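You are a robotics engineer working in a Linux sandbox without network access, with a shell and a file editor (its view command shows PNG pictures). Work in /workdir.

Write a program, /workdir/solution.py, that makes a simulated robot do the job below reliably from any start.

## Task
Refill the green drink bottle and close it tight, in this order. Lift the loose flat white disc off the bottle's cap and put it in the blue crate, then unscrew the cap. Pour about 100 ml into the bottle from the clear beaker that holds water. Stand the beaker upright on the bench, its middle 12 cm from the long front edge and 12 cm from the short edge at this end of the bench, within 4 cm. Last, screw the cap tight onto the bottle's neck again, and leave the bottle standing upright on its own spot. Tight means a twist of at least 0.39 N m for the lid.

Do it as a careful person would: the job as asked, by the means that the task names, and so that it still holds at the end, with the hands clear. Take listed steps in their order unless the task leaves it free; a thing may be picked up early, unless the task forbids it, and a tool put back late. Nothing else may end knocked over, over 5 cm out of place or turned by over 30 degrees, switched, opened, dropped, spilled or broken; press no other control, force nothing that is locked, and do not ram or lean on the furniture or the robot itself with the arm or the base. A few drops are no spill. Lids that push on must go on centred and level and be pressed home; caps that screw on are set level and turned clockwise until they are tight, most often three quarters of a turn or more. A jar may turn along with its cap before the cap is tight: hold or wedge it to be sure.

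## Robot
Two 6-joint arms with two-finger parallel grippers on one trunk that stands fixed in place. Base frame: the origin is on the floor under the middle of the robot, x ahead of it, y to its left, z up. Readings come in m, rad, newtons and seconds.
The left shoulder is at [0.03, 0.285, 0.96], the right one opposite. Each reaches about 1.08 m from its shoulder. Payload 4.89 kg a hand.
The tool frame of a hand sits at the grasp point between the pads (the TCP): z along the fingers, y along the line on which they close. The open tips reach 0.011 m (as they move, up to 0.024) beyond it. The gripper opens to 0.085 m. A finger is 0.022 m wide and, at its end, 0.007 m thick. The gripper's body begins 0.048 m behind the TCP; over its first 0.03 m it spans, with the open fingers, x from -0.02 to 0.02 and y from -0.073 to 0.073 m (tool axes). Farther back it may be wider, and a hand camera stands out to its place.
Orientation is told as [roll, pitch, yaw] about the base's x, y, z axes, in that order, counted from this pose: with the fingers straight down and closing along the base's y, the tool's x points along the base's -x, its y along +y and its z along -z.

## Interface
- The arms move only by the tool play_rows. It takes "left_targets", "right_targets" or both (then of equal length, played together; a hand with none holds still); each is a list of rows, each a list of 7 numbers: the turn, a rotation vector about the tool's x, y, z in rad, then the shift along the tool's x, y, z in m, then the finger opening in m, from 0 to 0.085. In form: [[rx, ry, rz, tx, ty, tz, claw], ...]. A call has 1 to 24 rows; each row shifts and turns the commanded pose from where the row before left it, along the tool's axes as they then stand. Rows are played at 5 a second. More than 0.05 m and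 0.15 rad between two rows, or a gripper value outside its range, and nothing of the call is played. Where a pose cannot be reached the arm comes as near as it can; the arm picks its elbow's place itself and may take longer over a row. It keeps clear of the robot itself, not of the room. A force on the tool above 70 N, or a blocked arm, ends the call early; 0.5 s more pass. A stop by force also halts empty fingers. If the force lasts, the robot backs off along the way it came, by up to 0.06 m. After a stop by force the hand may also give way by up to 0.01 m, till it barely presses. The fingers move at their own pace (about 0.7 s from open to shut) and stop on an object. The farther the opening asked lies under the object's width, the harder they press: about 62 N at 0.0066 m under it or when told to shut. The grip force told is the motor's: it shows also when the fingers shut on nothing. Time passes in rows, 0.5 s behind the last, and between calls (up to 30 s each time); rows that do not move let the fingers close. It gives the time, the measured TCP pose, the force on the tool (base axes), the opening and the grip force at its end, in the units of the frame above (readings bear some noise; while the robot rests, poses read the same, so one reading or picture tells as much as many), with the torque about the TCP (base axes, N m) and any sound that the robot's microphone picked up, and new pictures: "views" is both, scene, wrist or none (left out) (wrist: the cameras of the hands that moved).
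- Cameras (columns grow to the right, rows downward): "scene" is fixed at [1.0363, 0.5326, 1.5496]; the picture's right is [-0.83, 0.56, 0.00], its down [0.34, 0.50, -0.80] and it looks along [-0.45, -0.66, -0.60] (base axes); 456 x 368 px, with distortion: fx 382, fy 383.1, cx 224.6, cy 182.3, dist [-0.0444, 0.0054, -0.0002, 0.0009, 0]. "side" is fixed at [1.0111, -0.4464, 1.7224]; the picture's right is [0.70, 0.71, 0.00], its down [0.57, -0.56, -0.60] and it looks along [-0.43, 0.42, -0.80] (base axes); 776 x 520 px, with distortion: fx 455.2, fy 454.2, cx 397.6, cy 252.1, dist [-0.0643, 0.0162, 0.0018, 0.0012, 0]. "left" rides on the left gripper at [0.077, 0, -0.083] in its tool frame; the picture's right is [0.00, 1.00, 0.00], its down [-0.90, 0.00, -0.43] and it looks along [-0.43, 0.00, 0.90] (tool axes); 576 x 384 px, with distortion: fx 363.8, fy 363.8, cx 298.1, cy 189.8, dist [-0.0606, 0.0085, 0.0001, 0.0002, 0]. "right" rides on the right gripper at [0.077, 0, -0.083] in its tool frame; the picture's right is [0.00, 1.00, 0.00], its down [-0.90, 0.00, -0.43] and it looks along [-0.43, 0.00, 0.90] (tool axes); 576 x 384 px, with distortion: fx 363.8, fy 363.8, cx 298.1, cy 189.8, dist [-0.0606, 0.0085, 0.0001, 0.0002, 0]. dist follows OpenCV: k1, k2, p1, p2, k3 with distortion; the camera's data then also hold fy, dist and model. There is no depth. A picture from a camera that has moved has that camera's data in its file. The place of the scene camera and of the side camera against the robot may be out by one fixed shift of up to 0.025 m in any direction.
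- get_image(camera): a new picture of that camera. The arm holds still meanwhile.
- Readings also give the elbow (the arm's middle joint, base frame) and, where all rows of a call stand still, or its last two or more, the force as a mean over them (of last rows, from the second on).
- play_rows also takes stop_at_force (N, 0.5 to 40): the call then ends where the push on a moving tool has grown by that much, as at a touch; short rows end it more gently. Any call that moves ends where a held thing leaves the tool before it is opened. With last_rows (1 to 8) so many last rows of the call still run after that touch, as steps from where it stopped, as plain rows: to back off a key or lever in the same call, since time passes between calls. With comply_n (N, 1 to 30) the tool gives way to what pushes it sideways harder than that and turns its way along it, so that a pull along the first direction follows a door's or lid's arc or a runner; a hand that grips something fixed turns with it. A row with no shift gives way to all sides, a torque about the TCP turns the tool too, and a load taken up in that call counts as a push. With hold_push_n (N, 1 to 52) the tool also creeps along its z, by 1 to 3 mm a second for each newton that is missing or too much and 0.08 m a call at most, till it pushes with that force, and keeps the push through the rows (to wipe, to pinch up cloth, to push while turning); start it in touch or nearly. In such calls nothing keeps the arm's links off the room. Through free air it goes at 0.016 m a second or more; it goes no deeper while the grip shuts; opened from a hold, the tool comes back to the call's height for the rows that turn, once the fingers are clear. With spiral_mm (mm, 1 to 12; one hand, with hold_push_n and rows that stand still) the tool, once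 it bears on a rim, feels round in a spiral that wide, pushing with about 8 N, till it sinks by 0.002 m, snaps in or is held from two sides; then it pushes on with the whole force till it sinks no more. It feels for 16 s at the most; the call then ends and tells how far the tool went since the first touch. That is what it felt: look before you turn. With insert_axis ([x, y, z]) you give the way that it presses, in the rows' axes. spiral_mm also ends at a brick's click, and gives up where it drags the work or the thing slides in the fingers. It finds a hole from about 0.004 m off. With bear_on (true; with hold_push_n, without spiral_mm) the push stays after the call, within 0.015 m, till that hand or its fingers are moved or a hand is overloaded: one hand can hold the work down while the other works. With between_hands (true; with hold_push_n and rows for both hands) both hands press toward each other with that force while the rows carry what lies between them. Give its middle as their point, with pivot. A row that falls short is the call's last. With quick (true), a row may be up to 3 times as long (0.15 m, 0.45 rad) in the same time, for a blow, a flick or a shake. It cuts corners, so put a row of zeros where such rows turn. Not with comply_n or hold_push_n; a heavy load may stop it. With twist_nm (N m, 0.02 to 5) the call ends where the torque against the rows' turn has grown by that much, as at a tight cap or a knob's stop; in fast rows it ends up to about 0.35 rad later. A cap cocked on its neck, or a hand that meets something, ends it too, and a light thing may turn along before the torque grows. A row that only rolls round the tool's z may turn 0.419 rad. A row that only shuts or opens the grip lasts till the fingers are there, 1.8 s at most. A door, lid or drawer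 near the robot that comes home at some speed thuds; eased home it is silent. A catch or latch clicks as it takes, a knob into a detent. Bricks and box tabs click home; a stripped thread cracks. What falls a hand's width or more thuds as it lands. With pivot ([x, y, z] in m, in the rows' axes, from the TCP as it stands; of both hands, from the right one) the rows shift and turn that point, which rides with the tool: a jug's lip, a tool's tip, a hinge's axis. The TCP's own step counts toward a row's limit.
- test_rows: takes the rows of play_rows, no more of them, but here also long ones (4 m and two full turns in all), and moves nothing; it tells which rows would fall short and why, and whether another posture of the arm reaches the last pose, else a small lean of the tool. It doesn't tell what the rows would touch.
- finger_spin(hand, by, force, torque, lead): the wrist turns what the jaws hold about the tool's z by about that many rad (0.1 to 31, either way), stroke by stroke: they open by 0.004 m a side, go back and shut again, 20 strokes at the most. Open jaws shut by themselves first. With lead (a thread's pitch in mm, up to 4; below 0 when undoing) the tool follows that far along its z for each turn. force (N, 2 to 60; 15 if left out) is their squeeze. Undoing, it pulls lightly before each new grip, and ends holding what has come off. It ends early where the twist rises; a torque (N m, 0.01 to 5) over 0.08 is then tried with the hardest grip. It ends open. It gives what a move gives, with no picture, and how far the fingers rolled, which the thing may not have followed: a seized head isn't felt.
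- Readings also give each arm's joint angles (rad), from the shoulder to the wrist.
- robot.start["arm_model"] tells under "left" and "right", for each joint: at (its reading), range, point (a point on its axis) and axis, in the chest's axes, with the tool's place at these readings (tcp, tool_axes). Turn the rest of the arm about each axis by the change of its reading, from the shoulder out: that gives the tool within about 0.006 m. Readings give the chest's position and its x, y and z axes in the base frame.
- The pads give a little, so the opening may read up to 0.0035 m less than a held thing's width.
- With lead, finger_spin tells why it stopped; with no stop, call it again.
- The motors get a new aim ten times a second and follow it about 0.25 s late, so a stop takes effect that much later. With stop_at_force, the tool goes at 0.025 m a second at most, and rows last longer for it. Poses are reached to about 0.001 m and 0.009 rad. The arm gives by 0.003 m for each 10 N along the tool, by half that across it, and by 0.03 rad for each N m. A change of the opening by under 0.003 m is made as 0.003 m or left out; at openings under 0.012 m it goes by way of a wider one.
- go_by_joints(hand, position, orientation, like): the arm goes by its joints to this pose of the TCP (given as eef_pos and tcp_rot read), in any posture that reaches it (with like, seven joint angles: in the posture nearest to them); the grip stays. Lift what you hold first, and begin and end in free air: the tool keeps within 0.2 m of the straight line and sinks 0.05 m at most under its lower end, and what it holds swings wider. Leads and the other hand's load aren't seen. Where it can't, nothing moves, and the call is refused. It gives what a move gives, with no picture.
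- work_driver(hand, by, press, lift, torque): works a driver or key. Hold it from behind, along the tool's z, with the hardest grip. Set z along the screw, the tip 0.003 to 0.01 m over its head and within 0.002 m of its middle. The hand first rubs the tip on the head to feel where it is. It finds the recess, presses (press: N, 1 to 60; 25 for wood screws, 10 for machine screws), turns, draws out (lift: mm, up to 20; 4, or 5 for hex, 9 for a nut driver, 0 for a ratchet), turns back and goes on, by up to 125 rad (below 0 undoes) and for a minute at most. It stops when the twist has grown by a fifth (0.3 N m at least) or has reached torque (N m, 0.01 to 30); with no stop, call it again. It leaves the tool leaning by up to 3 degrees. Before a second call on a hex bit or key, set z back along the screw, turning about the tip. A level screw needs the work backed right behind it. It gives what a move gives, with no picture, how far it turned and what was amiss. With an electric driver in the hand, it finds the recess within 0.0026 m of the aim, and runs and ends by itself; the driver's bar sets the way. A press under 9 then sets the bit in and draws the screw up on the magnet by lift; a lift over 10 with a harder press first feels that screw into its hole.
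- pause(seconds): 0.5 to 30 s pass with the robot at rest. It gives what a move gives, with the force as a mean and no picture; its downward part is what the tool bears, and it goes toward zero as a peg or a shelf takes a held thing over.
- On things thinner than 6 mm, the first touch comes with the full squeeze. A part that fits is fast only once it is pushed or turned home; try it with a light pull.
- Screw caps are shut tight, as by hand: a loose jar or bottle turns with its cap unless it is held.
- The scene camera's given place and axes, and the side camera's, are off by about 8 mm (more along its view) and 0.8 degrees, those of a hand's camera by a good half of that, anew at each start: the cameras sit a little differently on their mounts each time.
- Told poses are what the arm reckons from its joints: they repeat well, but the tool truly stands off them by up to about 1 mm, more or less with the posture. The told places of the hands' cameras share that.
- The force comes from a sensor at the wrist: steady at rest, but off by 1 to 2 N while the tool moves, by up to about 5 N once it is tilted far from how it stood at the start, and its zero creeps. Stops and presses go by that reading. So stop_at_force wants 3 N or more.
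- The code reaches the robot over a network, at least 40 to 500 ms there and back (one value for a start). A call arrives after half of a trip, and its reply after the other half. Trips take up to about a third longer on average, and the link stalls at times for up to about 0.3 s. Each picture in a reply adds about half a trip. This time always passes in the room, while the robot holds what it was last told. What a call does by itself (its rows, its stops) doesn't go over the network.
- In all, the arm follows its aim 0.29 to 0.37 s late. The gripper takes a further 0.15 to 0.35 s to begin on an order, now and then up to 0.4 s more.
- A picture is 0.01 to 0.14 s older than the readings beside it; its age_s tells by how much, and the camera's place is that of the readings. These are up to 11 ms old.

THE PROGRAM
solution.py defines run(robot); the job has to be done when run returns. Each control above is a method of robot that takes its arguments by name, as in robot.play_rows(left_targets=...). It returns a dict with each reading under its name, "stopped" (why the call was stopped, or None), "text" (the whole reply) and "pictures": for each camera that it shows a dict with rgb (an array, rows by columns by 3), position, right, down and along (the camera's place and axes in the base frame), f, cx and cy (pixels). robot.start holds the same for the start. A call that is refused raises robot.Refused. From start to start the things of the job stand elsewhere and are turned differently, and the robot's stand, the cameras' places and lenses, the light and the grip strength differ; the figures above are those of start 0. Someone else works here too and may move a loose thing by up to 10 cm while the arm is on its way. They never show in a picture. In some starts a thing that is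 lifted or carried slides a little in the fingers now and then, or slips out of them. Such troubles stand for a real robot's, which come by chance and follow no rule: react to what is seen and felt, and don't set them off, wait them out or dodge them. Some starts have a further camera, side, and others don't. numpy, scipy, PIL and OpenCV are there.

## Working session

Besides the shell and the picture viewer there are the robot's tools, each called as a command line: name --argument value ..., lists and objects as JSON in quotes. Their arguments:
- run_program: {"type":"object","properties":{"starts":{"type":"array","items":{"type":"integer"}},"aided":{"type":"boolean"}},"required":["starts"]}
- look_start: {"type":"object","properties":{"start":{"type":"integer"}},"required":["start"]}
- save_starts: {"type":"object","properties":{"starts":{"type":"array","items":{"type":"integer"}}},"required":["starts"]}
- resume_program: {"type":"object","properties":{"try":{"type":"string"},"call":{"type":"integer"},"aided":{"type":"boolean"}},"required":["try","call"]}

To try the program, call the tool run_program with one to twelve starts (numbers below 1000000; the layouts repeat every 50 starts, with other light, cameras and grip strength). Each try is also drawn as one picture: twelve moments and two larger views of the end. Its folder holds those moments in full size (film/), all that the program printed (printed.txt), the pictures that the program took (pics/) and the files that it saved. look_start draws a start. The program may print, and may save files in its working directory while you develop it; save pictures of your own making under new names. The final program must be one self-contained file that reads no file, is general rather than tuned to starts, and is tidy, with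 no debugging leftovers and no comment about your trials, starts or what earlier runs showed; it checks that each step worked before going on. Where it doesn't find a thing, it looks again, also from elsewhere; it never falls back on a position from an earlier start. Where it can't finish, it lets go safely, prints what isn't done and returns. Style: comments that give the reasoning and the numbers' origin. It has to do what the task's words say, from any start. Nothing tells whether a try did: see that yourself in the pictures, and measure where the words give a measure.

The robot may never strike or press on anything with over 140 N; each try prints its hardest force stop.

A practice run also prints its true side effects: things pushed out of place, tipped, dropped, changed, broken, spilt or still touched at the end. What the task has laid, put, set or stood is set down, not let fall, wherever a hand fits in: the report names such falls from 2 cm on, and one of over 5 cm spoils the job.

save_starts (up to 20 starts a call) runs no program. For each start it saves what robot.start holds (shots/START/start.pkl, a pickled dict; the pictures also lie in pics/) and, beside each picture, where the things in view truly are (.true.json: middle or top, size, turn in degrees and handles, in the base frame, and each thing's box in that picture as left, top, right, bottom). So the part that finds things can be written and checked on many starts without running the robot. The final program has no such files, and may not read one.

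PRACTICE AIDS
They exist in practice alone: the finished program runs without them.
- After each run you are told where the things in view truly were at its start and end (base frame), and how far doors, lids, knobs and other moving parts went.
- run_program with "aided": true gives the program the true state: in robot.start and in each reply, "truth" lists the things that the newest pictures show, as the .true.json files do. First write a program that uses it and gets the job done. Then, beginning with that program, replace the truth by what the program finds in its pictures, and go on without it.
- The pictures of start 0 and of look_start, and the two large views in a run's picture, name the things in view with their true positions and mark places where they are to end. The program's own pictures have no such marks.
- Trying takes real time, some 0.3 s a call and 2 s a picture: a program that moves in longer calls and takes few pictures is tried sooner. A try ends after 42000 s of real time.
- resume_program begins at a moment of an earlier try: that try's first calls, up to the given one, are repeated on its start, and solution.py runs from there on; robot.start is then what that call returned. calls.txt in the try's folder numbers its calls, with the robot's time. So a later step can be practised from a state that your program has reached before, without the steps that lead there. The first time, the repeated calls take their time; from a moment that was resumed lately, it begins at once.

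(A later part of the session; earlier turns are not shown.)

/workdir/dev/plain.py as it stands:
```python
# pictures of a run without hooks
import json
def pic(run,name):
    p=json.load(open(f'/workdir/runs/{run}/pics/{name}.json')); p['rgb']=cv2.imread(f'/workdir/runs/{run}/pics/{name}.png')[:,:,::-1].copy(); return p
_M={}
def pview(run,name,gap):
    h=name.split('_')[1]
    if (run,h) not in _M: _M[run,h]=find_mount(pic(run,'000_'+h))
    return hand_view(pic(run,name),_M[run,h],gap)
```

run_program --starts '[643,600,603,606,609,611,614,616,622,635,641,645]'

```text
start 643: the program ran to its end; ended at 333 s after 194 calls; force stops 0; side effects: none; picture: runs/063_start643/film.png
truly, at the start (base frame, m): plastic lid middle [0.86, -0.114, 1.014], turned -90.0 degrees; sample crate middle [0.621, -0.221, 0.83], turned -99.0 degrees; drink bottle middle [0.86, -0.114, 0.892], turned -35.0 degrees; beaker middle [0.597, 0.061, 0.841], turned -7.0 degrees; lab bench middle [0.927, -1.615, 0.39], turned -90.0 degrees
truly, at the end (base frame, m): plastic lid middle [0.569, -0.183, 0.789], turned -36.0 degrees; sample crate middle [0.621, -0.221, 0.83], turned -99.0 degrees; drink bottle middle [0.863, -0.112, 0.892], turned -40.0 degrees; beaker middle [0.571, 0.148, 0.841], turned -6.0 degrees; lab bench middle [0.927, -1.615, 0.39], turned -90.0 degrees; lid middle [0.863, -0.112, 1.0], turned -9.0 degrees; sample bag middle [0.698, -0.216, 0.845], turned -9.0 degrees; sample bag middle [0.709, -0.182, 0.848], turned -9.0 degrees; sample bag middle [0.704, -0.253, 0.842], turned -9.0 degrees; sample bag middle [0.712, -0.205, 0.841], turned -9.0 degrees; sample bag middle [0.706, -0.167, 0.845], turned -9.0 degrees; sample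 bag middle [0.7, -0.24, 0.837], turned -9.0 degrees; sample bag middle [0.689, -0.274, 0.836], turned -9.0 degrees; silica gel packet middle [0.804, -0.412, 0.783], turned -84.0 degrees; test order form middle [0.724, -0.46, 0.78], its own corners [[0.694, -0.564, 0.78], [0.812, -0.523, 0.78], [0.754, -0.356, 0.78], [0.636, -0.397, 0.78]], 100% lying open; lid middle [1.002, -0.297, 0.86], turned -90.0 degrees

start 600: the program ran to its end; ended at 402 s after 198 calls; force stops 0; side effects: none; picture: runs/063_start600/film.png
truly, at the start (base frame, m): plastic lid middle [0.96, -0.114, 1.014], turned -90.0 degrees; sample crate middle [0.715, -0.178, 0.83], turned -11.0 degrees; drink bottle middle [0.96, -0.114, 0.892], turned -35.0 degrees; beaker middle [0.79, 0.188, 0.841], turned 167.0 degrees; lab bench middle [1.027, -1.615, 0.39], turned -90.0 degrees
truly, at the end (base frame, m): plastic lid middle [0.733, -0.24, 0.789], turned -127.0 degrees; sample crate middle [0.715, -0.178, 0.83], turned -11.0 degrees; drink bottle middle [0.96, -0.114, 0.892], turned -39.0 degrees; beaker middle [0.67, 0.147, 0.841], turned 169.0 degrees; lab bench middle [1.027, -1.615, 0.39], turned -90.0 degrees; lid middle [0.96, -0.114, 1.0], turned -7.0 degrees; sample bag middle [0.771, -0.113, 0.836], turned 79.0 degrees; sample bag middle [0.751, -0.096, 0.842], turned 79.0 degrees; sample bag middle [0.714, -0.101, 0.845], turned 79.0 degrees; sample bag middle [0.738, -0.1, 0.837], turned 79.0 degrees; sample bag middle [0.703, -0.087, 0.841], turned 79.0 degrees; sample bag middle [0.68, -0.088, 0.848], turned 79.0 degrees; sample bag middle [0.665, -0.091, 0.845], turned 79.0 degrees; silica gel packet middle [0.904, -0.412, 0.783], turned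 -84.0 degrees; test order form middle [0.824, -0.46, 0.78], its own corners [[0.794, -0.564, 0.78], [0.912, -0.523, 0.78], [0.854, -0.356, 0.78], [0.736, -0.397, 0.78]], 100% lying open; lid middle [1.102, -0.297, 0.86], turned -90.0 degrees

start 603: the program ran to its end; ended at 344 s after 195 calls; force stops 0; side effects: none; picture: runs/063_start603/film.png
truly, at the start (base frame, m): plastic lid middle [0.91, -0.065, 1.014], turned -90.0 degrees; sample crate middle [0.628, -0.158, 0.83], turned -94.0 degrees; drink bottle middle [0.91, -0.065, 0.892], turned -35.0 degrees; beaker middle [0.6, 0.057, 0.841], turned -100.0 degrees; lab bench middle [0.977, -1.565, 0.39], turned -90.0 degrees
truly, at the end (base frame, m): plastic lid middle [0.571, -0.127, 0.789], turned -31.0 degrees; sample crate middle [0.628, -0.158, 0.83], turned -94.0 degrees; drink bottle middle [0.91, -0.064, 0.892], turned -38.0 degrees; beaker middle [0.62, 0.196, 0.841], turned -100.0 degrees; lab bench middle [0.977, -1.565, 0.39], turned -90.0 degrees; lid middle [0.91, -0.064, 1.0], turned -8.0 degrees; sample bag middle [0.713, -0.183, 0.842], turned -4.0 degrees; sample bag middle [0.704, -0.147, 0.845], turned -4.0 degrees; sample bag middle [0.713, -0.111, 0.848], turned -4.0 degrees; sample bag middle [0.717, -0.135, 0.841], turned -4.0 degrees; sample bag middle [0.708, -0.171, 0.837], turned -4.0 degrees; sample bag middle [0.7, -0.205, 0.836], turned -4.0 degrees; sample bag middle [0.708, -0.097, 0.845], turned -4.0 degrees; silica gel packet middle [0.854, -0.362, 0.783], turned -84.0 degrees; test order form middle [0.774, -0.41, 0.78], its own corners [[0.743, -0.514, 0.78], [0.862, -0.473, 0.78], [0.804, -0.307, 0.78], [0.686, -0.347, 0.78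]], 100% lying open; lid middle [1.052, -0.247, 0.86], turned -90.0 degrees

start 606: the program ran to its end; ended at 391 s after 207 calls; force stops 0; side effects: none; picture: runs/063_start606/film.png
truly, at the start (base frame, m): plastic lid middle [0.86, -0.114, 1.014], turned -90.0 degrees; sample crate middle [0.617, -0.167, 0.83], turned -108.0 degrees; drink bottle middle [0.86, -0.114, 0.892], turned -35.0 degrees; beaker middle [0.609, 0.223, 0.841], turned 116.0 degrees; lab bench middle [0.927, -1.615, 0.39], turned -90.0 degrees
truly, at the end (base frame, m): plastic lid middle [0.568, -0.128, 0.789], turned -46.0 degrees; sample crate middle [0.617, -0.167, 0.83], turned -108.0 degrees; drink bottle middle [0.86, -0.113, 0.892], turned -40.0 degrees; beaker middle [0.569, 0.147, 0.841], turned 116.0 degrees; lab bench middle [0.927, -1.615, 0.39], turned -90.0 degrees; lid middle [0.86, -0.113, 1.0], turned -3.0 degrees; sample bag middle [0.694, -0.212, 0.842], turned -18.0 degrees; sample bag middle [0.693, -0.175, 0.845], turned -18.0 degrees; sample bag middle [0.692, -0.199, 0.837], turned -18.0 degrees; sample bag middle [0.675, -0.23, 0.836], turned -18.0 degrees; sample bag middle [0.709, -0.166, 0.841], turned -18.0 degrees; sample bag middle [0.71, -0.142, 0.848], turned -18.0 degrees; sample bag middle [0.709, -0.127, 0.845], turned -18.0 degrees; silica gel packet middle [0.804, -0.412, 0.783], turned -84.0 degrees; test order form middle [0.724, -0.46, 0.78], its own corners [[0.694, -0.564, 0.78], [0.812, -0.523, 0.78], [0.754, -0.356, 0.78], [0.636, -0.397, 0.78]], 100% lying open; lid middle [1.002, -0.297, 0.86], turned -90.0 degrees

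start 609: the program ran to its end; ended at 338 s after 193 calls; force stops 0; side effects: none; picture: runs/063_start609/film.png
truly, at the start (base frame, m): plastic lid middle [0.91, -0.114, 1.014], turned -90.0 degrees; sample crate middle [0.671, -0.221, 0.83], turned -99.0 degrees; drink bottle middle [0.91, -0.114, 0.892], turned -35.0 degrees; beaker middle [0.623, -0.007, 0.841], turned -180.0 degrees; lab bench middle [0.977, -1.615, 0.39], turned -90.0 degrees
truly, at the end (base frame, m): plastic lid middle [0.618, -0.184, 0.789], turned -34.0 degrees; sample crate middle [0.671, -0.221, 0.83], turned -99.0 degrees; drink bottle middle [0.91, -0.114, 0.892], turned -38.0 degrees; beaker middle [0.618, 0.147, 0.841], turned 179.0 degrees; lab bench middle [0.977, -1.615, 0.39], turned -90.0 degrees; lid middle [0.91, -0.114, 1.0], turned -10.0 degrees; sample bag middle [0.748, -0.216, 0.845], turned -9.0 degrees; sample bag middle [0.759, -0.182, 0.848], turned -9.0 degrees; sample bag middle [0.754, -0.253, 0.842], turned -9.0 degrees; sample bag middle [0.762, -0.205, 0.841], turned -9.0 degrees; sample bag middle [0.75, -0.24, 0.837], turned -9.0 degrees; sample bag middle [0.756, -0.167, 0.845], turned -9.0 degrees; sample bag middle [0.739, -0.274, 0.836], turned -9.0 degrees; silica gel packet middle [0.854, -0.412, 0.783], turned -84.0 degrees; test order form middle [0.774, -0.46, 0.78], its own corners [[0.744, -0.564, 0.78], [0.862, -0.523, 0.78], [0.804, -0.356, 0.78], [0.686, -0.397, 0.78]], 100% lying open; lid middle [1.052, -0.297, 0.86], turned -90.0 degrees

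start 611: the program ran to its end; ended at 373 s after 203 calls; force stops 0; side effects: none; picture: runs/063_start611/film.png
truly, at the start (base frame, m): plastic lid middle [0.91, -0.065, 1.014], turned -90.0 degrees; sample crate middle [0.671, -0.171, 0.83], turned -99.0 degrees; drink bottle middle [0.91, -0.065, 0.892], turned -35.0 degrees; beaker middle [0.659, 0.269, 0.841], turned -147.0 degrees; lab bench middle [0.977, -1.565, 0.39], turned -90.0 degrees
truly, at the end (base frame, m): plastic lid middle [0.617, -0.134, 0.789], turned -34.0 degrees; sample crate middle [0.671, -0.171, 0.83], turned -99.0 degrees; drink bottle middle [0.911, -0.065, 0.892], turned -38.0 degrees; beaker middle [0.621, 0.197, 0.841], turned -149.0 degrees; lab bench middle [0.977, -1.565, 0.39], turned -90.0 degrees; lid middle [0.911, -0.065, 1.0], turned -12.0 degrees; sample bag middle [0.748, -0.167, 0.845], turned -9.0 degrees; sample bag middle [0.759, -0.132, 0.848], turned -9.0 degrees; sample bag middle [0.754, -0.203, 0.842], turned -9.0 degrees; sample bag middle [0.762, -0.155, 0.841], turned -9.0 degrees; sample bag middle [0.75, -0.191, 0.837], turned -9.0 degrees; sample bag middle [0.756, -0.117, 0.845], turned -9.0 degrees; sample bag middle [0.739, -0.224, 0.836], turned -9.0 degrees; silica gel packet middle [0.854, -0.362, 0.783], turned -84.0 degrees; test order form middle [0.774, -0.41, 0.78], its own corners [[0.743, -0.514, 0.78], [0.862, -0.473, 0.78], [0.804, -0.307, 0.78], [0.686, -0.347, 0.78]], 100% lying open; lid middle [1.052, -0.247, 0.86], turned -90.0 degrees

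start 614: the program ran to its end; ended at 361 s after 222 calls; force stops 0; side effects: none; picture: runs/063_start614/film.png
truly, at the start (base frame, m): plastic lid middle [0.86, -0.015, 1.014], turned -90.0 degrees; sample crate middle [0.66, -0.103, 0.83], turned -180.0 degrees; drink bottle middle [0.86, -0.015, 0.892], turned -35.0 degrees; beaker middle [0.703, 0.122, 0.841], turned 115.0 degrees; lab bench middle [0.927, -1.515, 0.39], turned -90.0 degrees
truly, at the end (base frame, m): plastic lid middle [0.692, -0.047, 0.789], turned -114.0 degrees; sample crate middle [0.66, -0.103, 0.83], turned -180.0 degrees; drink bottle middle [0.86, -0.013, 0.892], turned -40.0 degrees; beaker middle [0.569, 0.246, 0.841], turned 94.0 degrees; lab bench middle [0.927, -1.515, 0.39], turned -90.0 degrees; lid middle [0.86, -0.013, 1.0], turned -155.0 degrees; sample bag middle [0.713, -0.184, 0.848], turned -90.0 degrees; sample bag middle [0.677, -0.178, 0.845], turned -90.0 degrees; sample bag middle [0.727, -0.178, 0.845], turned -90.0 degrees; sample bag middle [0.69, -0.19, 0.841], turned -90.0 degrees; sample bag middle [0.641, -0.19, 0.842], turned -90.0 degrees; sample bag middle [0.653, -0.184, 0.837], turned -90.0 degrees; sample bag middle [0.619, -0.178, 0.836], turned -90.0 degrees; silica gel packet middle [0.804, -0.312, 0.783], turned -84.0 degrees; test order form middle [0.724, -0.36, 0.78], its own corners [[0.693, -0.464, 0.78], [0.812, -0.423, 0.78], [0.754, -0.257, 0.78], [0.636, -0.297, 0.78]], 100% lying open; lid middle [1.002, -0.197, 0.86], turned -90.0 degrees
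truly, parts that move: left gas strut turns from -40 (shut) to 25 (open) degrees: -0 at the start, -0 to -0 on the way, -0 at the end; left strut rod slides from -10 (shut) to 135 (open) mm: 0.2 at the start, 0.2 to 0.2 on the way, 0.2 at the end

start 616: the program ran to its end; ended at 363 s after 207 calls; force stops 0; side effects: none; picture: runs/063_start616/film.png
truly, at the start (base frame, m): plastic lid middle [0.86, -0.015, 1.014], turned -90.0 degrees; sample crate middle [0.618, 0.01, 0.83], turned -84.0 degrees; drink bottle middle [0.86, -0.015, 0.892], turned -35.0 degrees; beaker middle [0.657, 0.313, 0.841], turned 168.0 degrees; lab bench middle [0.927, -1.515, 0.39], turned -90.0 degrees
truly, at the end (base frame, m): plastic lid middle [0.559, 0.03, 0.789], turned -21.0 degrees; sample crate middle [0.618, 0.01, 0.83], turned -84.0 degrees; drink bottle middle [0.862, -0.015, 0.892], turned -39.0 degrees; beaker middle [0.57, 0.246, 0.841], turned 169.0 degrees; lab bench middle [0.927, -1.515, 0.39], turned -90.0 degrees; lid middle [0.862, -0.015, 1.0], turned -31.0 degrees; sample bag middle [0.697, -0.024, 0.836], turned 6.0 degrees; sample bag middle [0.706, 0.0, 0.842], turned 6.0 degrees; sample bag middle [0.699, 0.011, 0.837], turned 6.0 degrees; sample bag middle [0.691, 0.034, 0.845], turned 6.0 degrees; sample bag middle [0.702, 0.048, 0.841], turned 6.0 degrees; sample bag middle [0.693, 0.07, 0.848], turned 6.0 degrees; sample bag middle [0.686, 0.084, 0.845], turned 6.0 degrees; silica gel packet middle [0.804, -0.312, 0.783], turned -84.0 degrees; test order form middle [0.724, -0.36, 0.78], its own corners [[0.693, -0.464, 0.78], [0.812, -0.423, 0.78], [0.754, -0.257, 0.78], [0.636, -0.297, 0.78]], 100% lying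 open; lid middle [1.002, -0.197, 0.86], turned -90.0 degrees
truly, parts that move: left gas strut turns from -40 (shut) to 25 (open) degrees: -0 at the start, -0 to -0 on the way, -0 at the end; left strut rod slides from -10 (shut) to 135 (open) mm: 0.2 at the start, 0.2 to 0.2 on the way, 0.2 at the end
Trying again: the disc hasn't reached the crate's floor.

start 622: the program ran to its end; ended at 366 s after 200 calls; force stops 0; side effects: none; picture: runs/063_start622/film.png
truly, at the start (base frame, m): plastic lid middle [0.96, -0.014, 1.014], turned -90.0 degrees; sample crate middle [0.656, -0.071, 0.83], turned -11.0 degrees; drink bottle middle [0.96, -0.014, 0.892], turned -35.0 degrees; beaker middle [0.793, 0.322, 0.841], turned -25.0 degrees; lab bench middle [1.027, -1.515, 0.39], turned -90.0 degrees
truly, at the end (base frame, m): plastic lid middle [0.674, -0.132, 0.789], turned -125.0 degrees; sample crate middle [0.656, -0.071, 0.83], turned -11.0 degrees; drink bottle middle [0.961, -0.013, 0.892], turned -37.0 degrees; beaker middle [0.668, 0.247, 0.841], turned -24.0 degrees; lab bench middle [1.027, -1.515, 0.39], turned -90.0 degrees; lid middle [0.961, -0.013, 1.0], turned -8.0 degrees; sample bag middle [0.711, -0.005, 0.836], turned 79.0 degrees; sample bag middle [0.691, 0.011, 0.842], turned 79.0 degrees; sample bag middle [0.678, 0.007, 0.837], turned 79.0 degrees; sample bag middle [0.654, 0.006, 0.845], turned 79.0 degrees; sample bag middle [0.643, 0.02, 0.841], turned 79.0 degrees; sample bag middle [0.62, 0.019, 0.848], turned 79.0 degrees; sample bag middle [0.605, 0.015, 0.845], turned 79.0 degrees; silica gel packet middle [0.904, -0.312, 0.783], turned -84.0 degrees; test order form middle [0.824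, -0.36, 0.78], its own corners [[0.794, -0.464, 0.78], [0.912, -0.423, 0.78], [0.854, -0.256, 0.78], [0.736, -0.297, 0.78]], 100% lying open; lid middle [1.102, -0.197, 0.86], turned -90.0 degrees

start 635: the program ran to its end; ended at 365 s after 208 calls; force stops 0; side effects: none; picture: runs/063_start635/film.png
truly, at the start (base frame, m): plastic lid middle [0.91, -0.114, 1.014], turned -90.0 degrees; sample crate middle [0.659, -0.208, 0.83], turned -105.0 degrees; drink bottle middle [0.91, -0.114, 0.892], turned -35.0 degrees; beaker middle [0.766, 0.029, 0.841], turned -168.0 degrees; lab bench middle [0.977, -1.615, 0.39], turned -90.0 degrees
truly, at the end (base frame, m): plastic lid middle [0.611, -0.164, 0.789], turned -38.0 degrees; sample crate middle [0.659, -0.208, 0.83], turned -105.0 degrees; drink bottle middle [0.912, -0.113, 0.892], turned -37.0 degrees; beaker middle [0.618, 0.147, 0.841], turned -153.0 degrees; lab bench middle [0.977, -1.615, 0.39], turned -90.0 degrees; lid middle [0.912, -0.113, 1.0], turned -130.0 degrees; sample bag middle [0.736, -0.211, 0.845], turned -15.0 degrees; sample bag middle [0.751, -0.178, 0.848], turned -15.0 degrees; sample bag middle [0.738, -0.248, 0.842], turned -15.0 degrees; sample bag middle [0.751, -0.201, 0.841], turned -15.0 degrees; sample bag middle [0.736, -0.235, 0.837], turned -15.0 degrees; sample bag middle [0.749, -0.163, 0.845], turned -15.0 degrees; sample bag middle [0.721, -0.267, 0.836], turned -15.0 degrees; silica gel packet middle [0.854, -0.412, 0.783], turned -84.0 degrees; test order form middle [0.774, -0.46, 0.78], its own corners [[0.744, -0.564, 0.78], [0.862, -0.523, 0.78], [0.804, -0.356, 0.78], [0.686, -0.397, 0.78]], 100% lying open; lid middle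 [1.052, -0.297, 0.86], turned -90.0 degrees

start 641: the program ran to its end; ended at 363 s after 205 calls; force stops 0; side effects: none; picture: runs/063_start641/film.png
truly, at the start (base frame, m): plastic lid middle [0.91, -0.065, 1.014], turned -90.0 degrees; sample crate middle [0.671, -0.171, 0.83], turned -99.0 degrees; drink bottle middle [0.91, -0.065, 0.892], turned -35.0 degrees; beaker middle [0.874, 0.241, 0.841], turned 21.0 degrees; lab bench middle [0.977, -1.565, 0.39], turned -90.0 degrees
truly, at the end (base frame, m): plastic lid middle [0.616, -0.134, 0.789], turned -35.0 degrees; sample crate middle [0.671, -0.171, 0.83], turned -99.0 degrees; drink bottle middle [0.912, -0.065, 0.892], turned -38.0 degrees; beaker middle [0.622, 0.196, 0.841], turned 96.0 degrees; lab bench middle [0.977, -1.565, 0.39], turned -90.0 degrees; lid middle [0.912, -0.065, 1.0], turned -11.0 degrees; sample bag middle [0.748, -0.166, 0.845], turned -9.0 degrees; sample bag middle [0.759, -0.132, 0.848], turned -9.0 degrees; sample bag middle [0.754, -0.203, 0.842], turned -9.0 degrees; sample bag middle [0.762, -0.155, 0.841], turned -9.0 degrees; sample bag middle [0.75, -0.191, 0.837], turned -9.0 degrees; sample bag middle [0.756, -0.117, 0.845], turned -9.0 degrees; sample bag middle [0.739, -0.224, 0.836], turned -9.0 degrees; silica gel packet middle [0.854, -0.362, 0.783], turned -84.0 degrees; test order form middle [0.774, -0.41, 0.78], its own corners [[0.743, -0.514, 0.78], [0.862, -0.473, 0.78], [0.804, -0.307, 0.78], [0.686, -0.347, 0.78]], 100% lying open; lid middle [1.052, -0.247, 0.86], turned -90.0 degrees

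start 645: the program ran to its end; ended at 341 s after 196 calls; force stops 0; side effects: none; picture: runs/063_start645/film.png
truly, at the start (base frame, m): plastic lid middle [0.86, -0.065, 1.014], turned -90.0 degrees; sample crate middle [0.626, -0.134, 0.83], turned 174.0 degrees; drink bottle middle [0.86, -0.065, 0.892], turned -35.0 degrees; beaker middle [0.687, 0.154, 0.841], turned -139.0 degrees; lab bench middle [0.927, -1.565, 0.39], turned -90.0 degrees; sample bag middle [0.577, -0.205, 0.836], turned -96.0 degrees; sample bag middle [0.599, -0.219, 0.842], turned -96.0 degrees
truly, at the end (base frame, m): plastic lid middle [0.663, -0.079, 0.789], turned -119.0 degrees; sample crate middle [0.626, -0.134, 0.83], turned 174.0 degrees; drink bottle middle [0.859, -0.064, 0.892], turned -37.0 degrees; beaker middle [0.571, 0.197, 0.841], turned -139.0 degrees; lab bench middle [0.927, -1.565, 0.39], turned -90.0 degrees; lid middle [0.859, -0.064, 1.0], turned 49.0 degrees; sample bag middle [0.67, -0.22, 0.848], turned -96.0 degrees; sample bag middle [0.685, -0.215, 0.845], turned -96.0 degrees; sample bag middle [0.635, -0.21, 0.845], turned -96.0 degrees; sample bag middle [0.647, -0.224, 0.841], turned -96.0 degrees; sample bag middle [0.611, -0.214, 0.837], turned -96.0 degrees; sample bag middle [0.599, -0.219, 0.842], turned -96.0 degrees; sample bag middle [0.577, -0.205, 0.836], turned -96.0 degrees; silica gel packet middle [0.804, -0.362, 0.783], turned -84.0 degrees; test order form middle [0.724, -0.41, 0.78], its own corners [[0.693, -0.514, 0.78], [0.812, -0.473, 0.78], [0.754, -0.307, 0.78], [0.636, -0.347, 0.78]], 100% lying open; lid middle [1.002, -0.247, 0.86], turned -90.0 degrees
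```

```bash
cd /workdir && ls && cmp solution.py dev/solution_063.py && echo same && python3 dev/check.py 063
```

```text
build.sh
dev
pics
runs
shots
solution.py
src
start0
same
063_start600 beaker ml [322, 224, 224, 223] gone 99 | printed: 
063_start603 beaker ml [295, 191, 191, 192] gone 103 | printed: 
063_start606 beaker ml [299, 203, 203, 202] gone 97 | printed: 
063_start609 beaker ml [236, 163, 162, 160] gone 76 | printed: 
063_start611 beaker ml [310, 210, 210, 210] gone 100 | printed: 
063_start614 beaker ml [292, 187, 187, 187] gone 105 | printed: 
063_start616 beaker ml [307, 238, 238, 236, 226] gone 81 | printed: Trying again: the disc hasn't reached the crate's floor.
063_start622 beaker ml [272, 177, 177, 177] gone 95 | printed: 
063_start635 beaker ml [278, 183, 183, 182] gone 96 | printed: 
063_start641 beaker ml [249, 151, 151, 152] gone 97 | printed: 
063_start643 beaker ml [246, 149, 148, 147] gone 99 | printed: 
063_start645 beaker ml [341, 240, 239, 239] gone 102 | printed: 
```

```bash
cd /workdir && cat dev/check.py && ls -d */ && ls -d tries/063* 2>/dev/null | head -20
```

```text
# python3 dev/check.py 034 : ml gone from the beaker (from the run's own pictures) and the bottle at the end
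exec(open('/workdir/dev/v.py').read()); exec(open('/workdir/dev/plain.py').read())
def pinch_axes(side): return turn(np.cross(Z, heading(side)) * math.radians(6)) @ tool_axes(side + 90, 90)
A=pinch_axes(0); EXPECT=Place(-(0.0412*X+(BEAKER_HEIGHT-0.006)*Z)@A,Z@A)
ims=[]
for d in sorted(sum([glob.glob(f'/workdir/runs/{a}*') for a in sys.argv[1:]],[])):
    r=os.path.basename(d); names=lambda h: sorted(os.path.basename(f)[:-4] for f in glob.glob(f'{d}/pics/*_{h}.png'))
    ml=[]
    for n in names('left')[1:]:
        j=json.load(open(f'{d}/pics/{n}.json')); R=np.column_stack([j['right'],j['down'],j['along']])@CAMERA_AXES.T; p=np.array(j['position'])-R@CAMERA_AT
        if not(0.7<math.degrees(math.acos(min(1,-R[2,2])))<16 and p[2]<0.945): continue
        v=pview(r,n,0.006); h=find_held(v,HELD_BEAKER,EXPECT,0.11)
        if h.found<0.5: continue
        w=find_water(v,Place(p+R@h.foot,R@h.axis))
        if w is not None: ml.append(round(1e6*math.pi*WATER_RADIUS**2*(w-0.004)))
    n=names('right')[-1]; v=pview(r,n,.085); f=find_standing(v,BOTTLE,at_height(v.position,BENCH)+0.2*heading(35),0.1,0.6)
    print(r,'beaker ml',ml,'gone',ml and ml[0]-ml[-1],'| printed:',open(f'{d}/printed.txt').read().strip().replace('\n',' / ')[:300],flush=True)
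    if f is not None:
        im=draw(v,None,scale=2,gamma=0.7)
        for a in (-75,75):
            e=round_edges([Ring(0.039,0.036,a,a+1,1)],f,Z,v.position); cv2.circle(im,tuple((v.project(e.points)[0]*2).astype(int)),3,(0,0,255),-1)
        c=(v.project(f+0.11*Z)*2).astype(int); im=cv2.copyMakeBorder(im,400,400,400,400,0)[c[1]+400-380:c[1]+400+240,c[0]+400-120:c[0]+400+120]
        im=cv2.resize(im,(180,465)); cv2.putText(im,r[9:],(3,16),0,.6,(0,255,255),2); ims.append(im)
if ims:
    k=7 if len(ims)<8 else 6; ims+=[ims[0]*0]*(-len(ims)%k); cv2.imwrite('/tmp/ends.png',np.vstack([np.hstack(ims[i:i+k]) for i in range(0,len(ims),k)]))
dev/
pics/
runs/
shots/
src/
start0/
```

```bash
cd /workdir && ls runs/063_start609 runs/063_start609/pics runs/063_start616/pics && cat runs/063_start609/calls.txt | head -150
```

```text
runs/063_start609:
calls.txt
film
film.png
pics
printed.txt
solution.py

runs/063_start609/pics:
000_left.json
000_left.png
000_right.json
000_right.png
000_scene.json
000_scene.png
000_side.json
000_side.png
002_right.json
002_right.png
006_left.json
006_left.png
008_left.json
008_left.png
012_right.json
012_right.png
015_right.json
015_right.png
017_right.json
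017_right.png
027_right.json
027_right.png
039_right.json
039_right.png
044_right.json
044_right.png
046_right.json
046_right.png
049_right.json
049_right.png
063_right.json
063_right.png
064_right.json
064_right.png
066_left.json
066_left.png
100_left.json
100_left.png
103_left.json
103_left.png
112_left.json
112_left.png
116_left.json
116_left.png
118_left.json
118_left.png
124_left.json
124_left.png
129_left.json
129_left.png
132_left.json
132_left.png
135_right.json
135_right.png
139_left.json
139_left.png
153_left.json
153_left.png
154_left.json
154_left.png
157_left.json
157_left.png
163_left.json
163_left.png
168_left.json
168_left.png
170_left.json
170_left.png
172_left.json
172_left.png
183_right.json
183_right.png
186_left.json
186_left.png
210_right.json
210_right.png
218_right.json
218_right.png
228_right.json
228_right.png

runs/063_start616/pics:
000_left.json
000_left.png
000_right.json
000_right.png
000_scene.json
000_scene.png
000_side.json
000_side.png
002_right.json
002_right.png
006_left.json
006_left.png
008_left.json
008_left.png
012_right.json
012_right.png
015_right.json
015_right.png
017_right.json
017_right.png
027_right.json
027_right.png
037_right.json
037_right.png
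039_right.json
039_right.png
052_right.json
052_right.png
057_right.json
057_right.png
059_right.json
059_right.png
062_right.json
062_right.png
075_right.json
075_right.png
076_right.json
076_right.png
079_left.json
079_left.png
112_left.json
112_left.png
115_left.json
115_left.png
124_left.json
124_left.png
128_left.json
128_left.png
130_left.json
130_left.png
136_left.json
136_left.png
143_left.json
143_left.png
147_right.json
147_right.png
151_left.json
151_left.png
153_left.json
153_left.png
166_left.json
166_left.png
169_left.json
169_left.png
170_left.json
170_left.png
173_left.json
173_left.png
181_left.json
181_left.png
185_left.json
185_left.png
187_left.json
187_left.png
189_left.json
189_left.png
200_right.json
200_right.png
202_left.json
202_left.png
204_left.json
204_left.png
226_right.json
226_right.png
234_right.json
234_right.png
244_right.json
244_right.png
1 2.5 s play_rows
2 2.6 s get_image
3 4.9 s play_rows
4 6.2 s play_rows
5 6.4 s get_image
6 9.0 s play_rows
7 9.1 s get_image
8 11.9 s play_rows
9 14.2 s play_rows
10 14.3 s get_image
11 18.0 s play_rows
12 18.1 s get_image
13 19.9 s play_rows
14 20.1 s get_image
15 21.1 s play_rows
16 24.1 s play_rows
17 25.6 s play_rows
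18 27.5 s play_rows
19 27.6 s test_rows
20 28.9 s play_rows
21 32.3 s play_rows
22 32.4 s get_image
23 35.9 s play_rows
24 38.0 s play_rows
25 42.6 s play_rows
26 46.6 s play_rows
27 48.2 s play_rows
28 48.3 s test_rows
29 51.2 s play_rows
30 54.6 s play_rows
31 54.7 s get_image
32 57.1 s play_rows
33 60.6 s go_by_joints
34 61.6 s play_rows
35 61.7 s get_image
36 64.7 s play_rows
37 64.8 s get_image
38 66.7 s play_rows
39 66.8 s get_image
40 67.9 s play_rows
41 71.6 s play_rows
42 73.1 s play_rows
43 75.3 s play_rows
44 75.4 s test_rows
45 77.3 s play_rows
46 77.5 s test_rows
47 79.4 s play_rows
48 83.7 s play_rows
49 84.8 s play_rows
50 84.9 s get_image
51 86.1 s get_image
52 88.5 s play_rows
53 88.6 s get_image
54 89.7 s play_rows
55 90.6 s play_rows
56 92.8 s play_rows
57 93.9 s play_rows
58 94.8 s play_rows
59 96.5 s play_rows
60 102.5 s play_rows
61 104.0 s play_rows
62 107.5 s play_rows
63 109.3 s play_rows
64 114.8 s play_rows
65 116.4 s play_rows
66 120.1 s play_rows
67 121.3 s play_rows
68 123.1 s play_rows
69 128.6 s play_rows
70 129.5 s play_rows
71 130.5 s play_rows
72 131.4 s play_rows
73 132.3 s play_rows
74 134.3 s play_rows
75 136.4 s play_rows
76 139.8 s play_rows
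77 144.6 s play_rows
78 147.1 s play_rows
79 147.2 s get_image
80 148.5 s play_rows
81 148.6 s get_image
82 150.3 s play_rows
83 152.4 s play_rows
84 153.9 s play_rows
85 155.5 s play_rows
86 155.6 s test_rows
87 158.1 s play_rows
88 160.9 s play_rows
89 161.0 s get_image
90 161.7 s test_rows
91 164.5 s play_rows
92 164.6 s get_image
93 166.5 s play_rows
94 166.6 s get_image
95 167.7 s play_rows
96 170.8 s play_rows
97 172.6 s play_rows
98 174.1 s play_rows
99 174.2 s get_image
100 174.9 s test_rows
101 178.1 s play_rows
102 179.8 s play_rows
103 182.5 s play_rows
104 182.6 s get_image
105 184.1 s play_rows
106 184.2 s get_image
107 188.2 s play_rows
108 190.3 s play_rows
109 190.4 s get_image
110 193.6 s play_rows
111 196.1 s play_rows
112 196.2 s get_image
113 198.1 s play_rows
114 201.4 s play_rows
115 204.0 s play_rows
116 205.9 s play_rows
117 208.1 s play_rows
118 211.4 s play_rows
119 214.1 s play_rows
120 214.2 s test_rows
121 216.8 s play_rows
122 218.9 s play_rows
123 219.8 s play_rows
124 219.9 s get_image
125 220.6 s get_image
126 221.4 s test_rows
127 222.3 s play_rows
128 222.4 s get_image
129 223.9 s play_rows
130 226.1 s play_rows
131 227.6 s play_rows
132 229.3 s play_rows
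133 231.3 s play_rows
134 231.4 s get_image
135 231.7 s test_rows
136 233.6 s play_rows
137 237.3 s play_rows
138 237.5 s get_image
139 239.3 s play_rows
140 239.5 s get_image
141 241.5 s play_rows
142 241.6 s get_image
143 242.7 s play_rows
144 245.8 s play_rows
145 247.5 s play_rows
146 250.2 s play_rows
147 253.8 s play_rows
148 256.1 s play_rows
149 259.3 s play_rows
150 261.4 s play_rows
```

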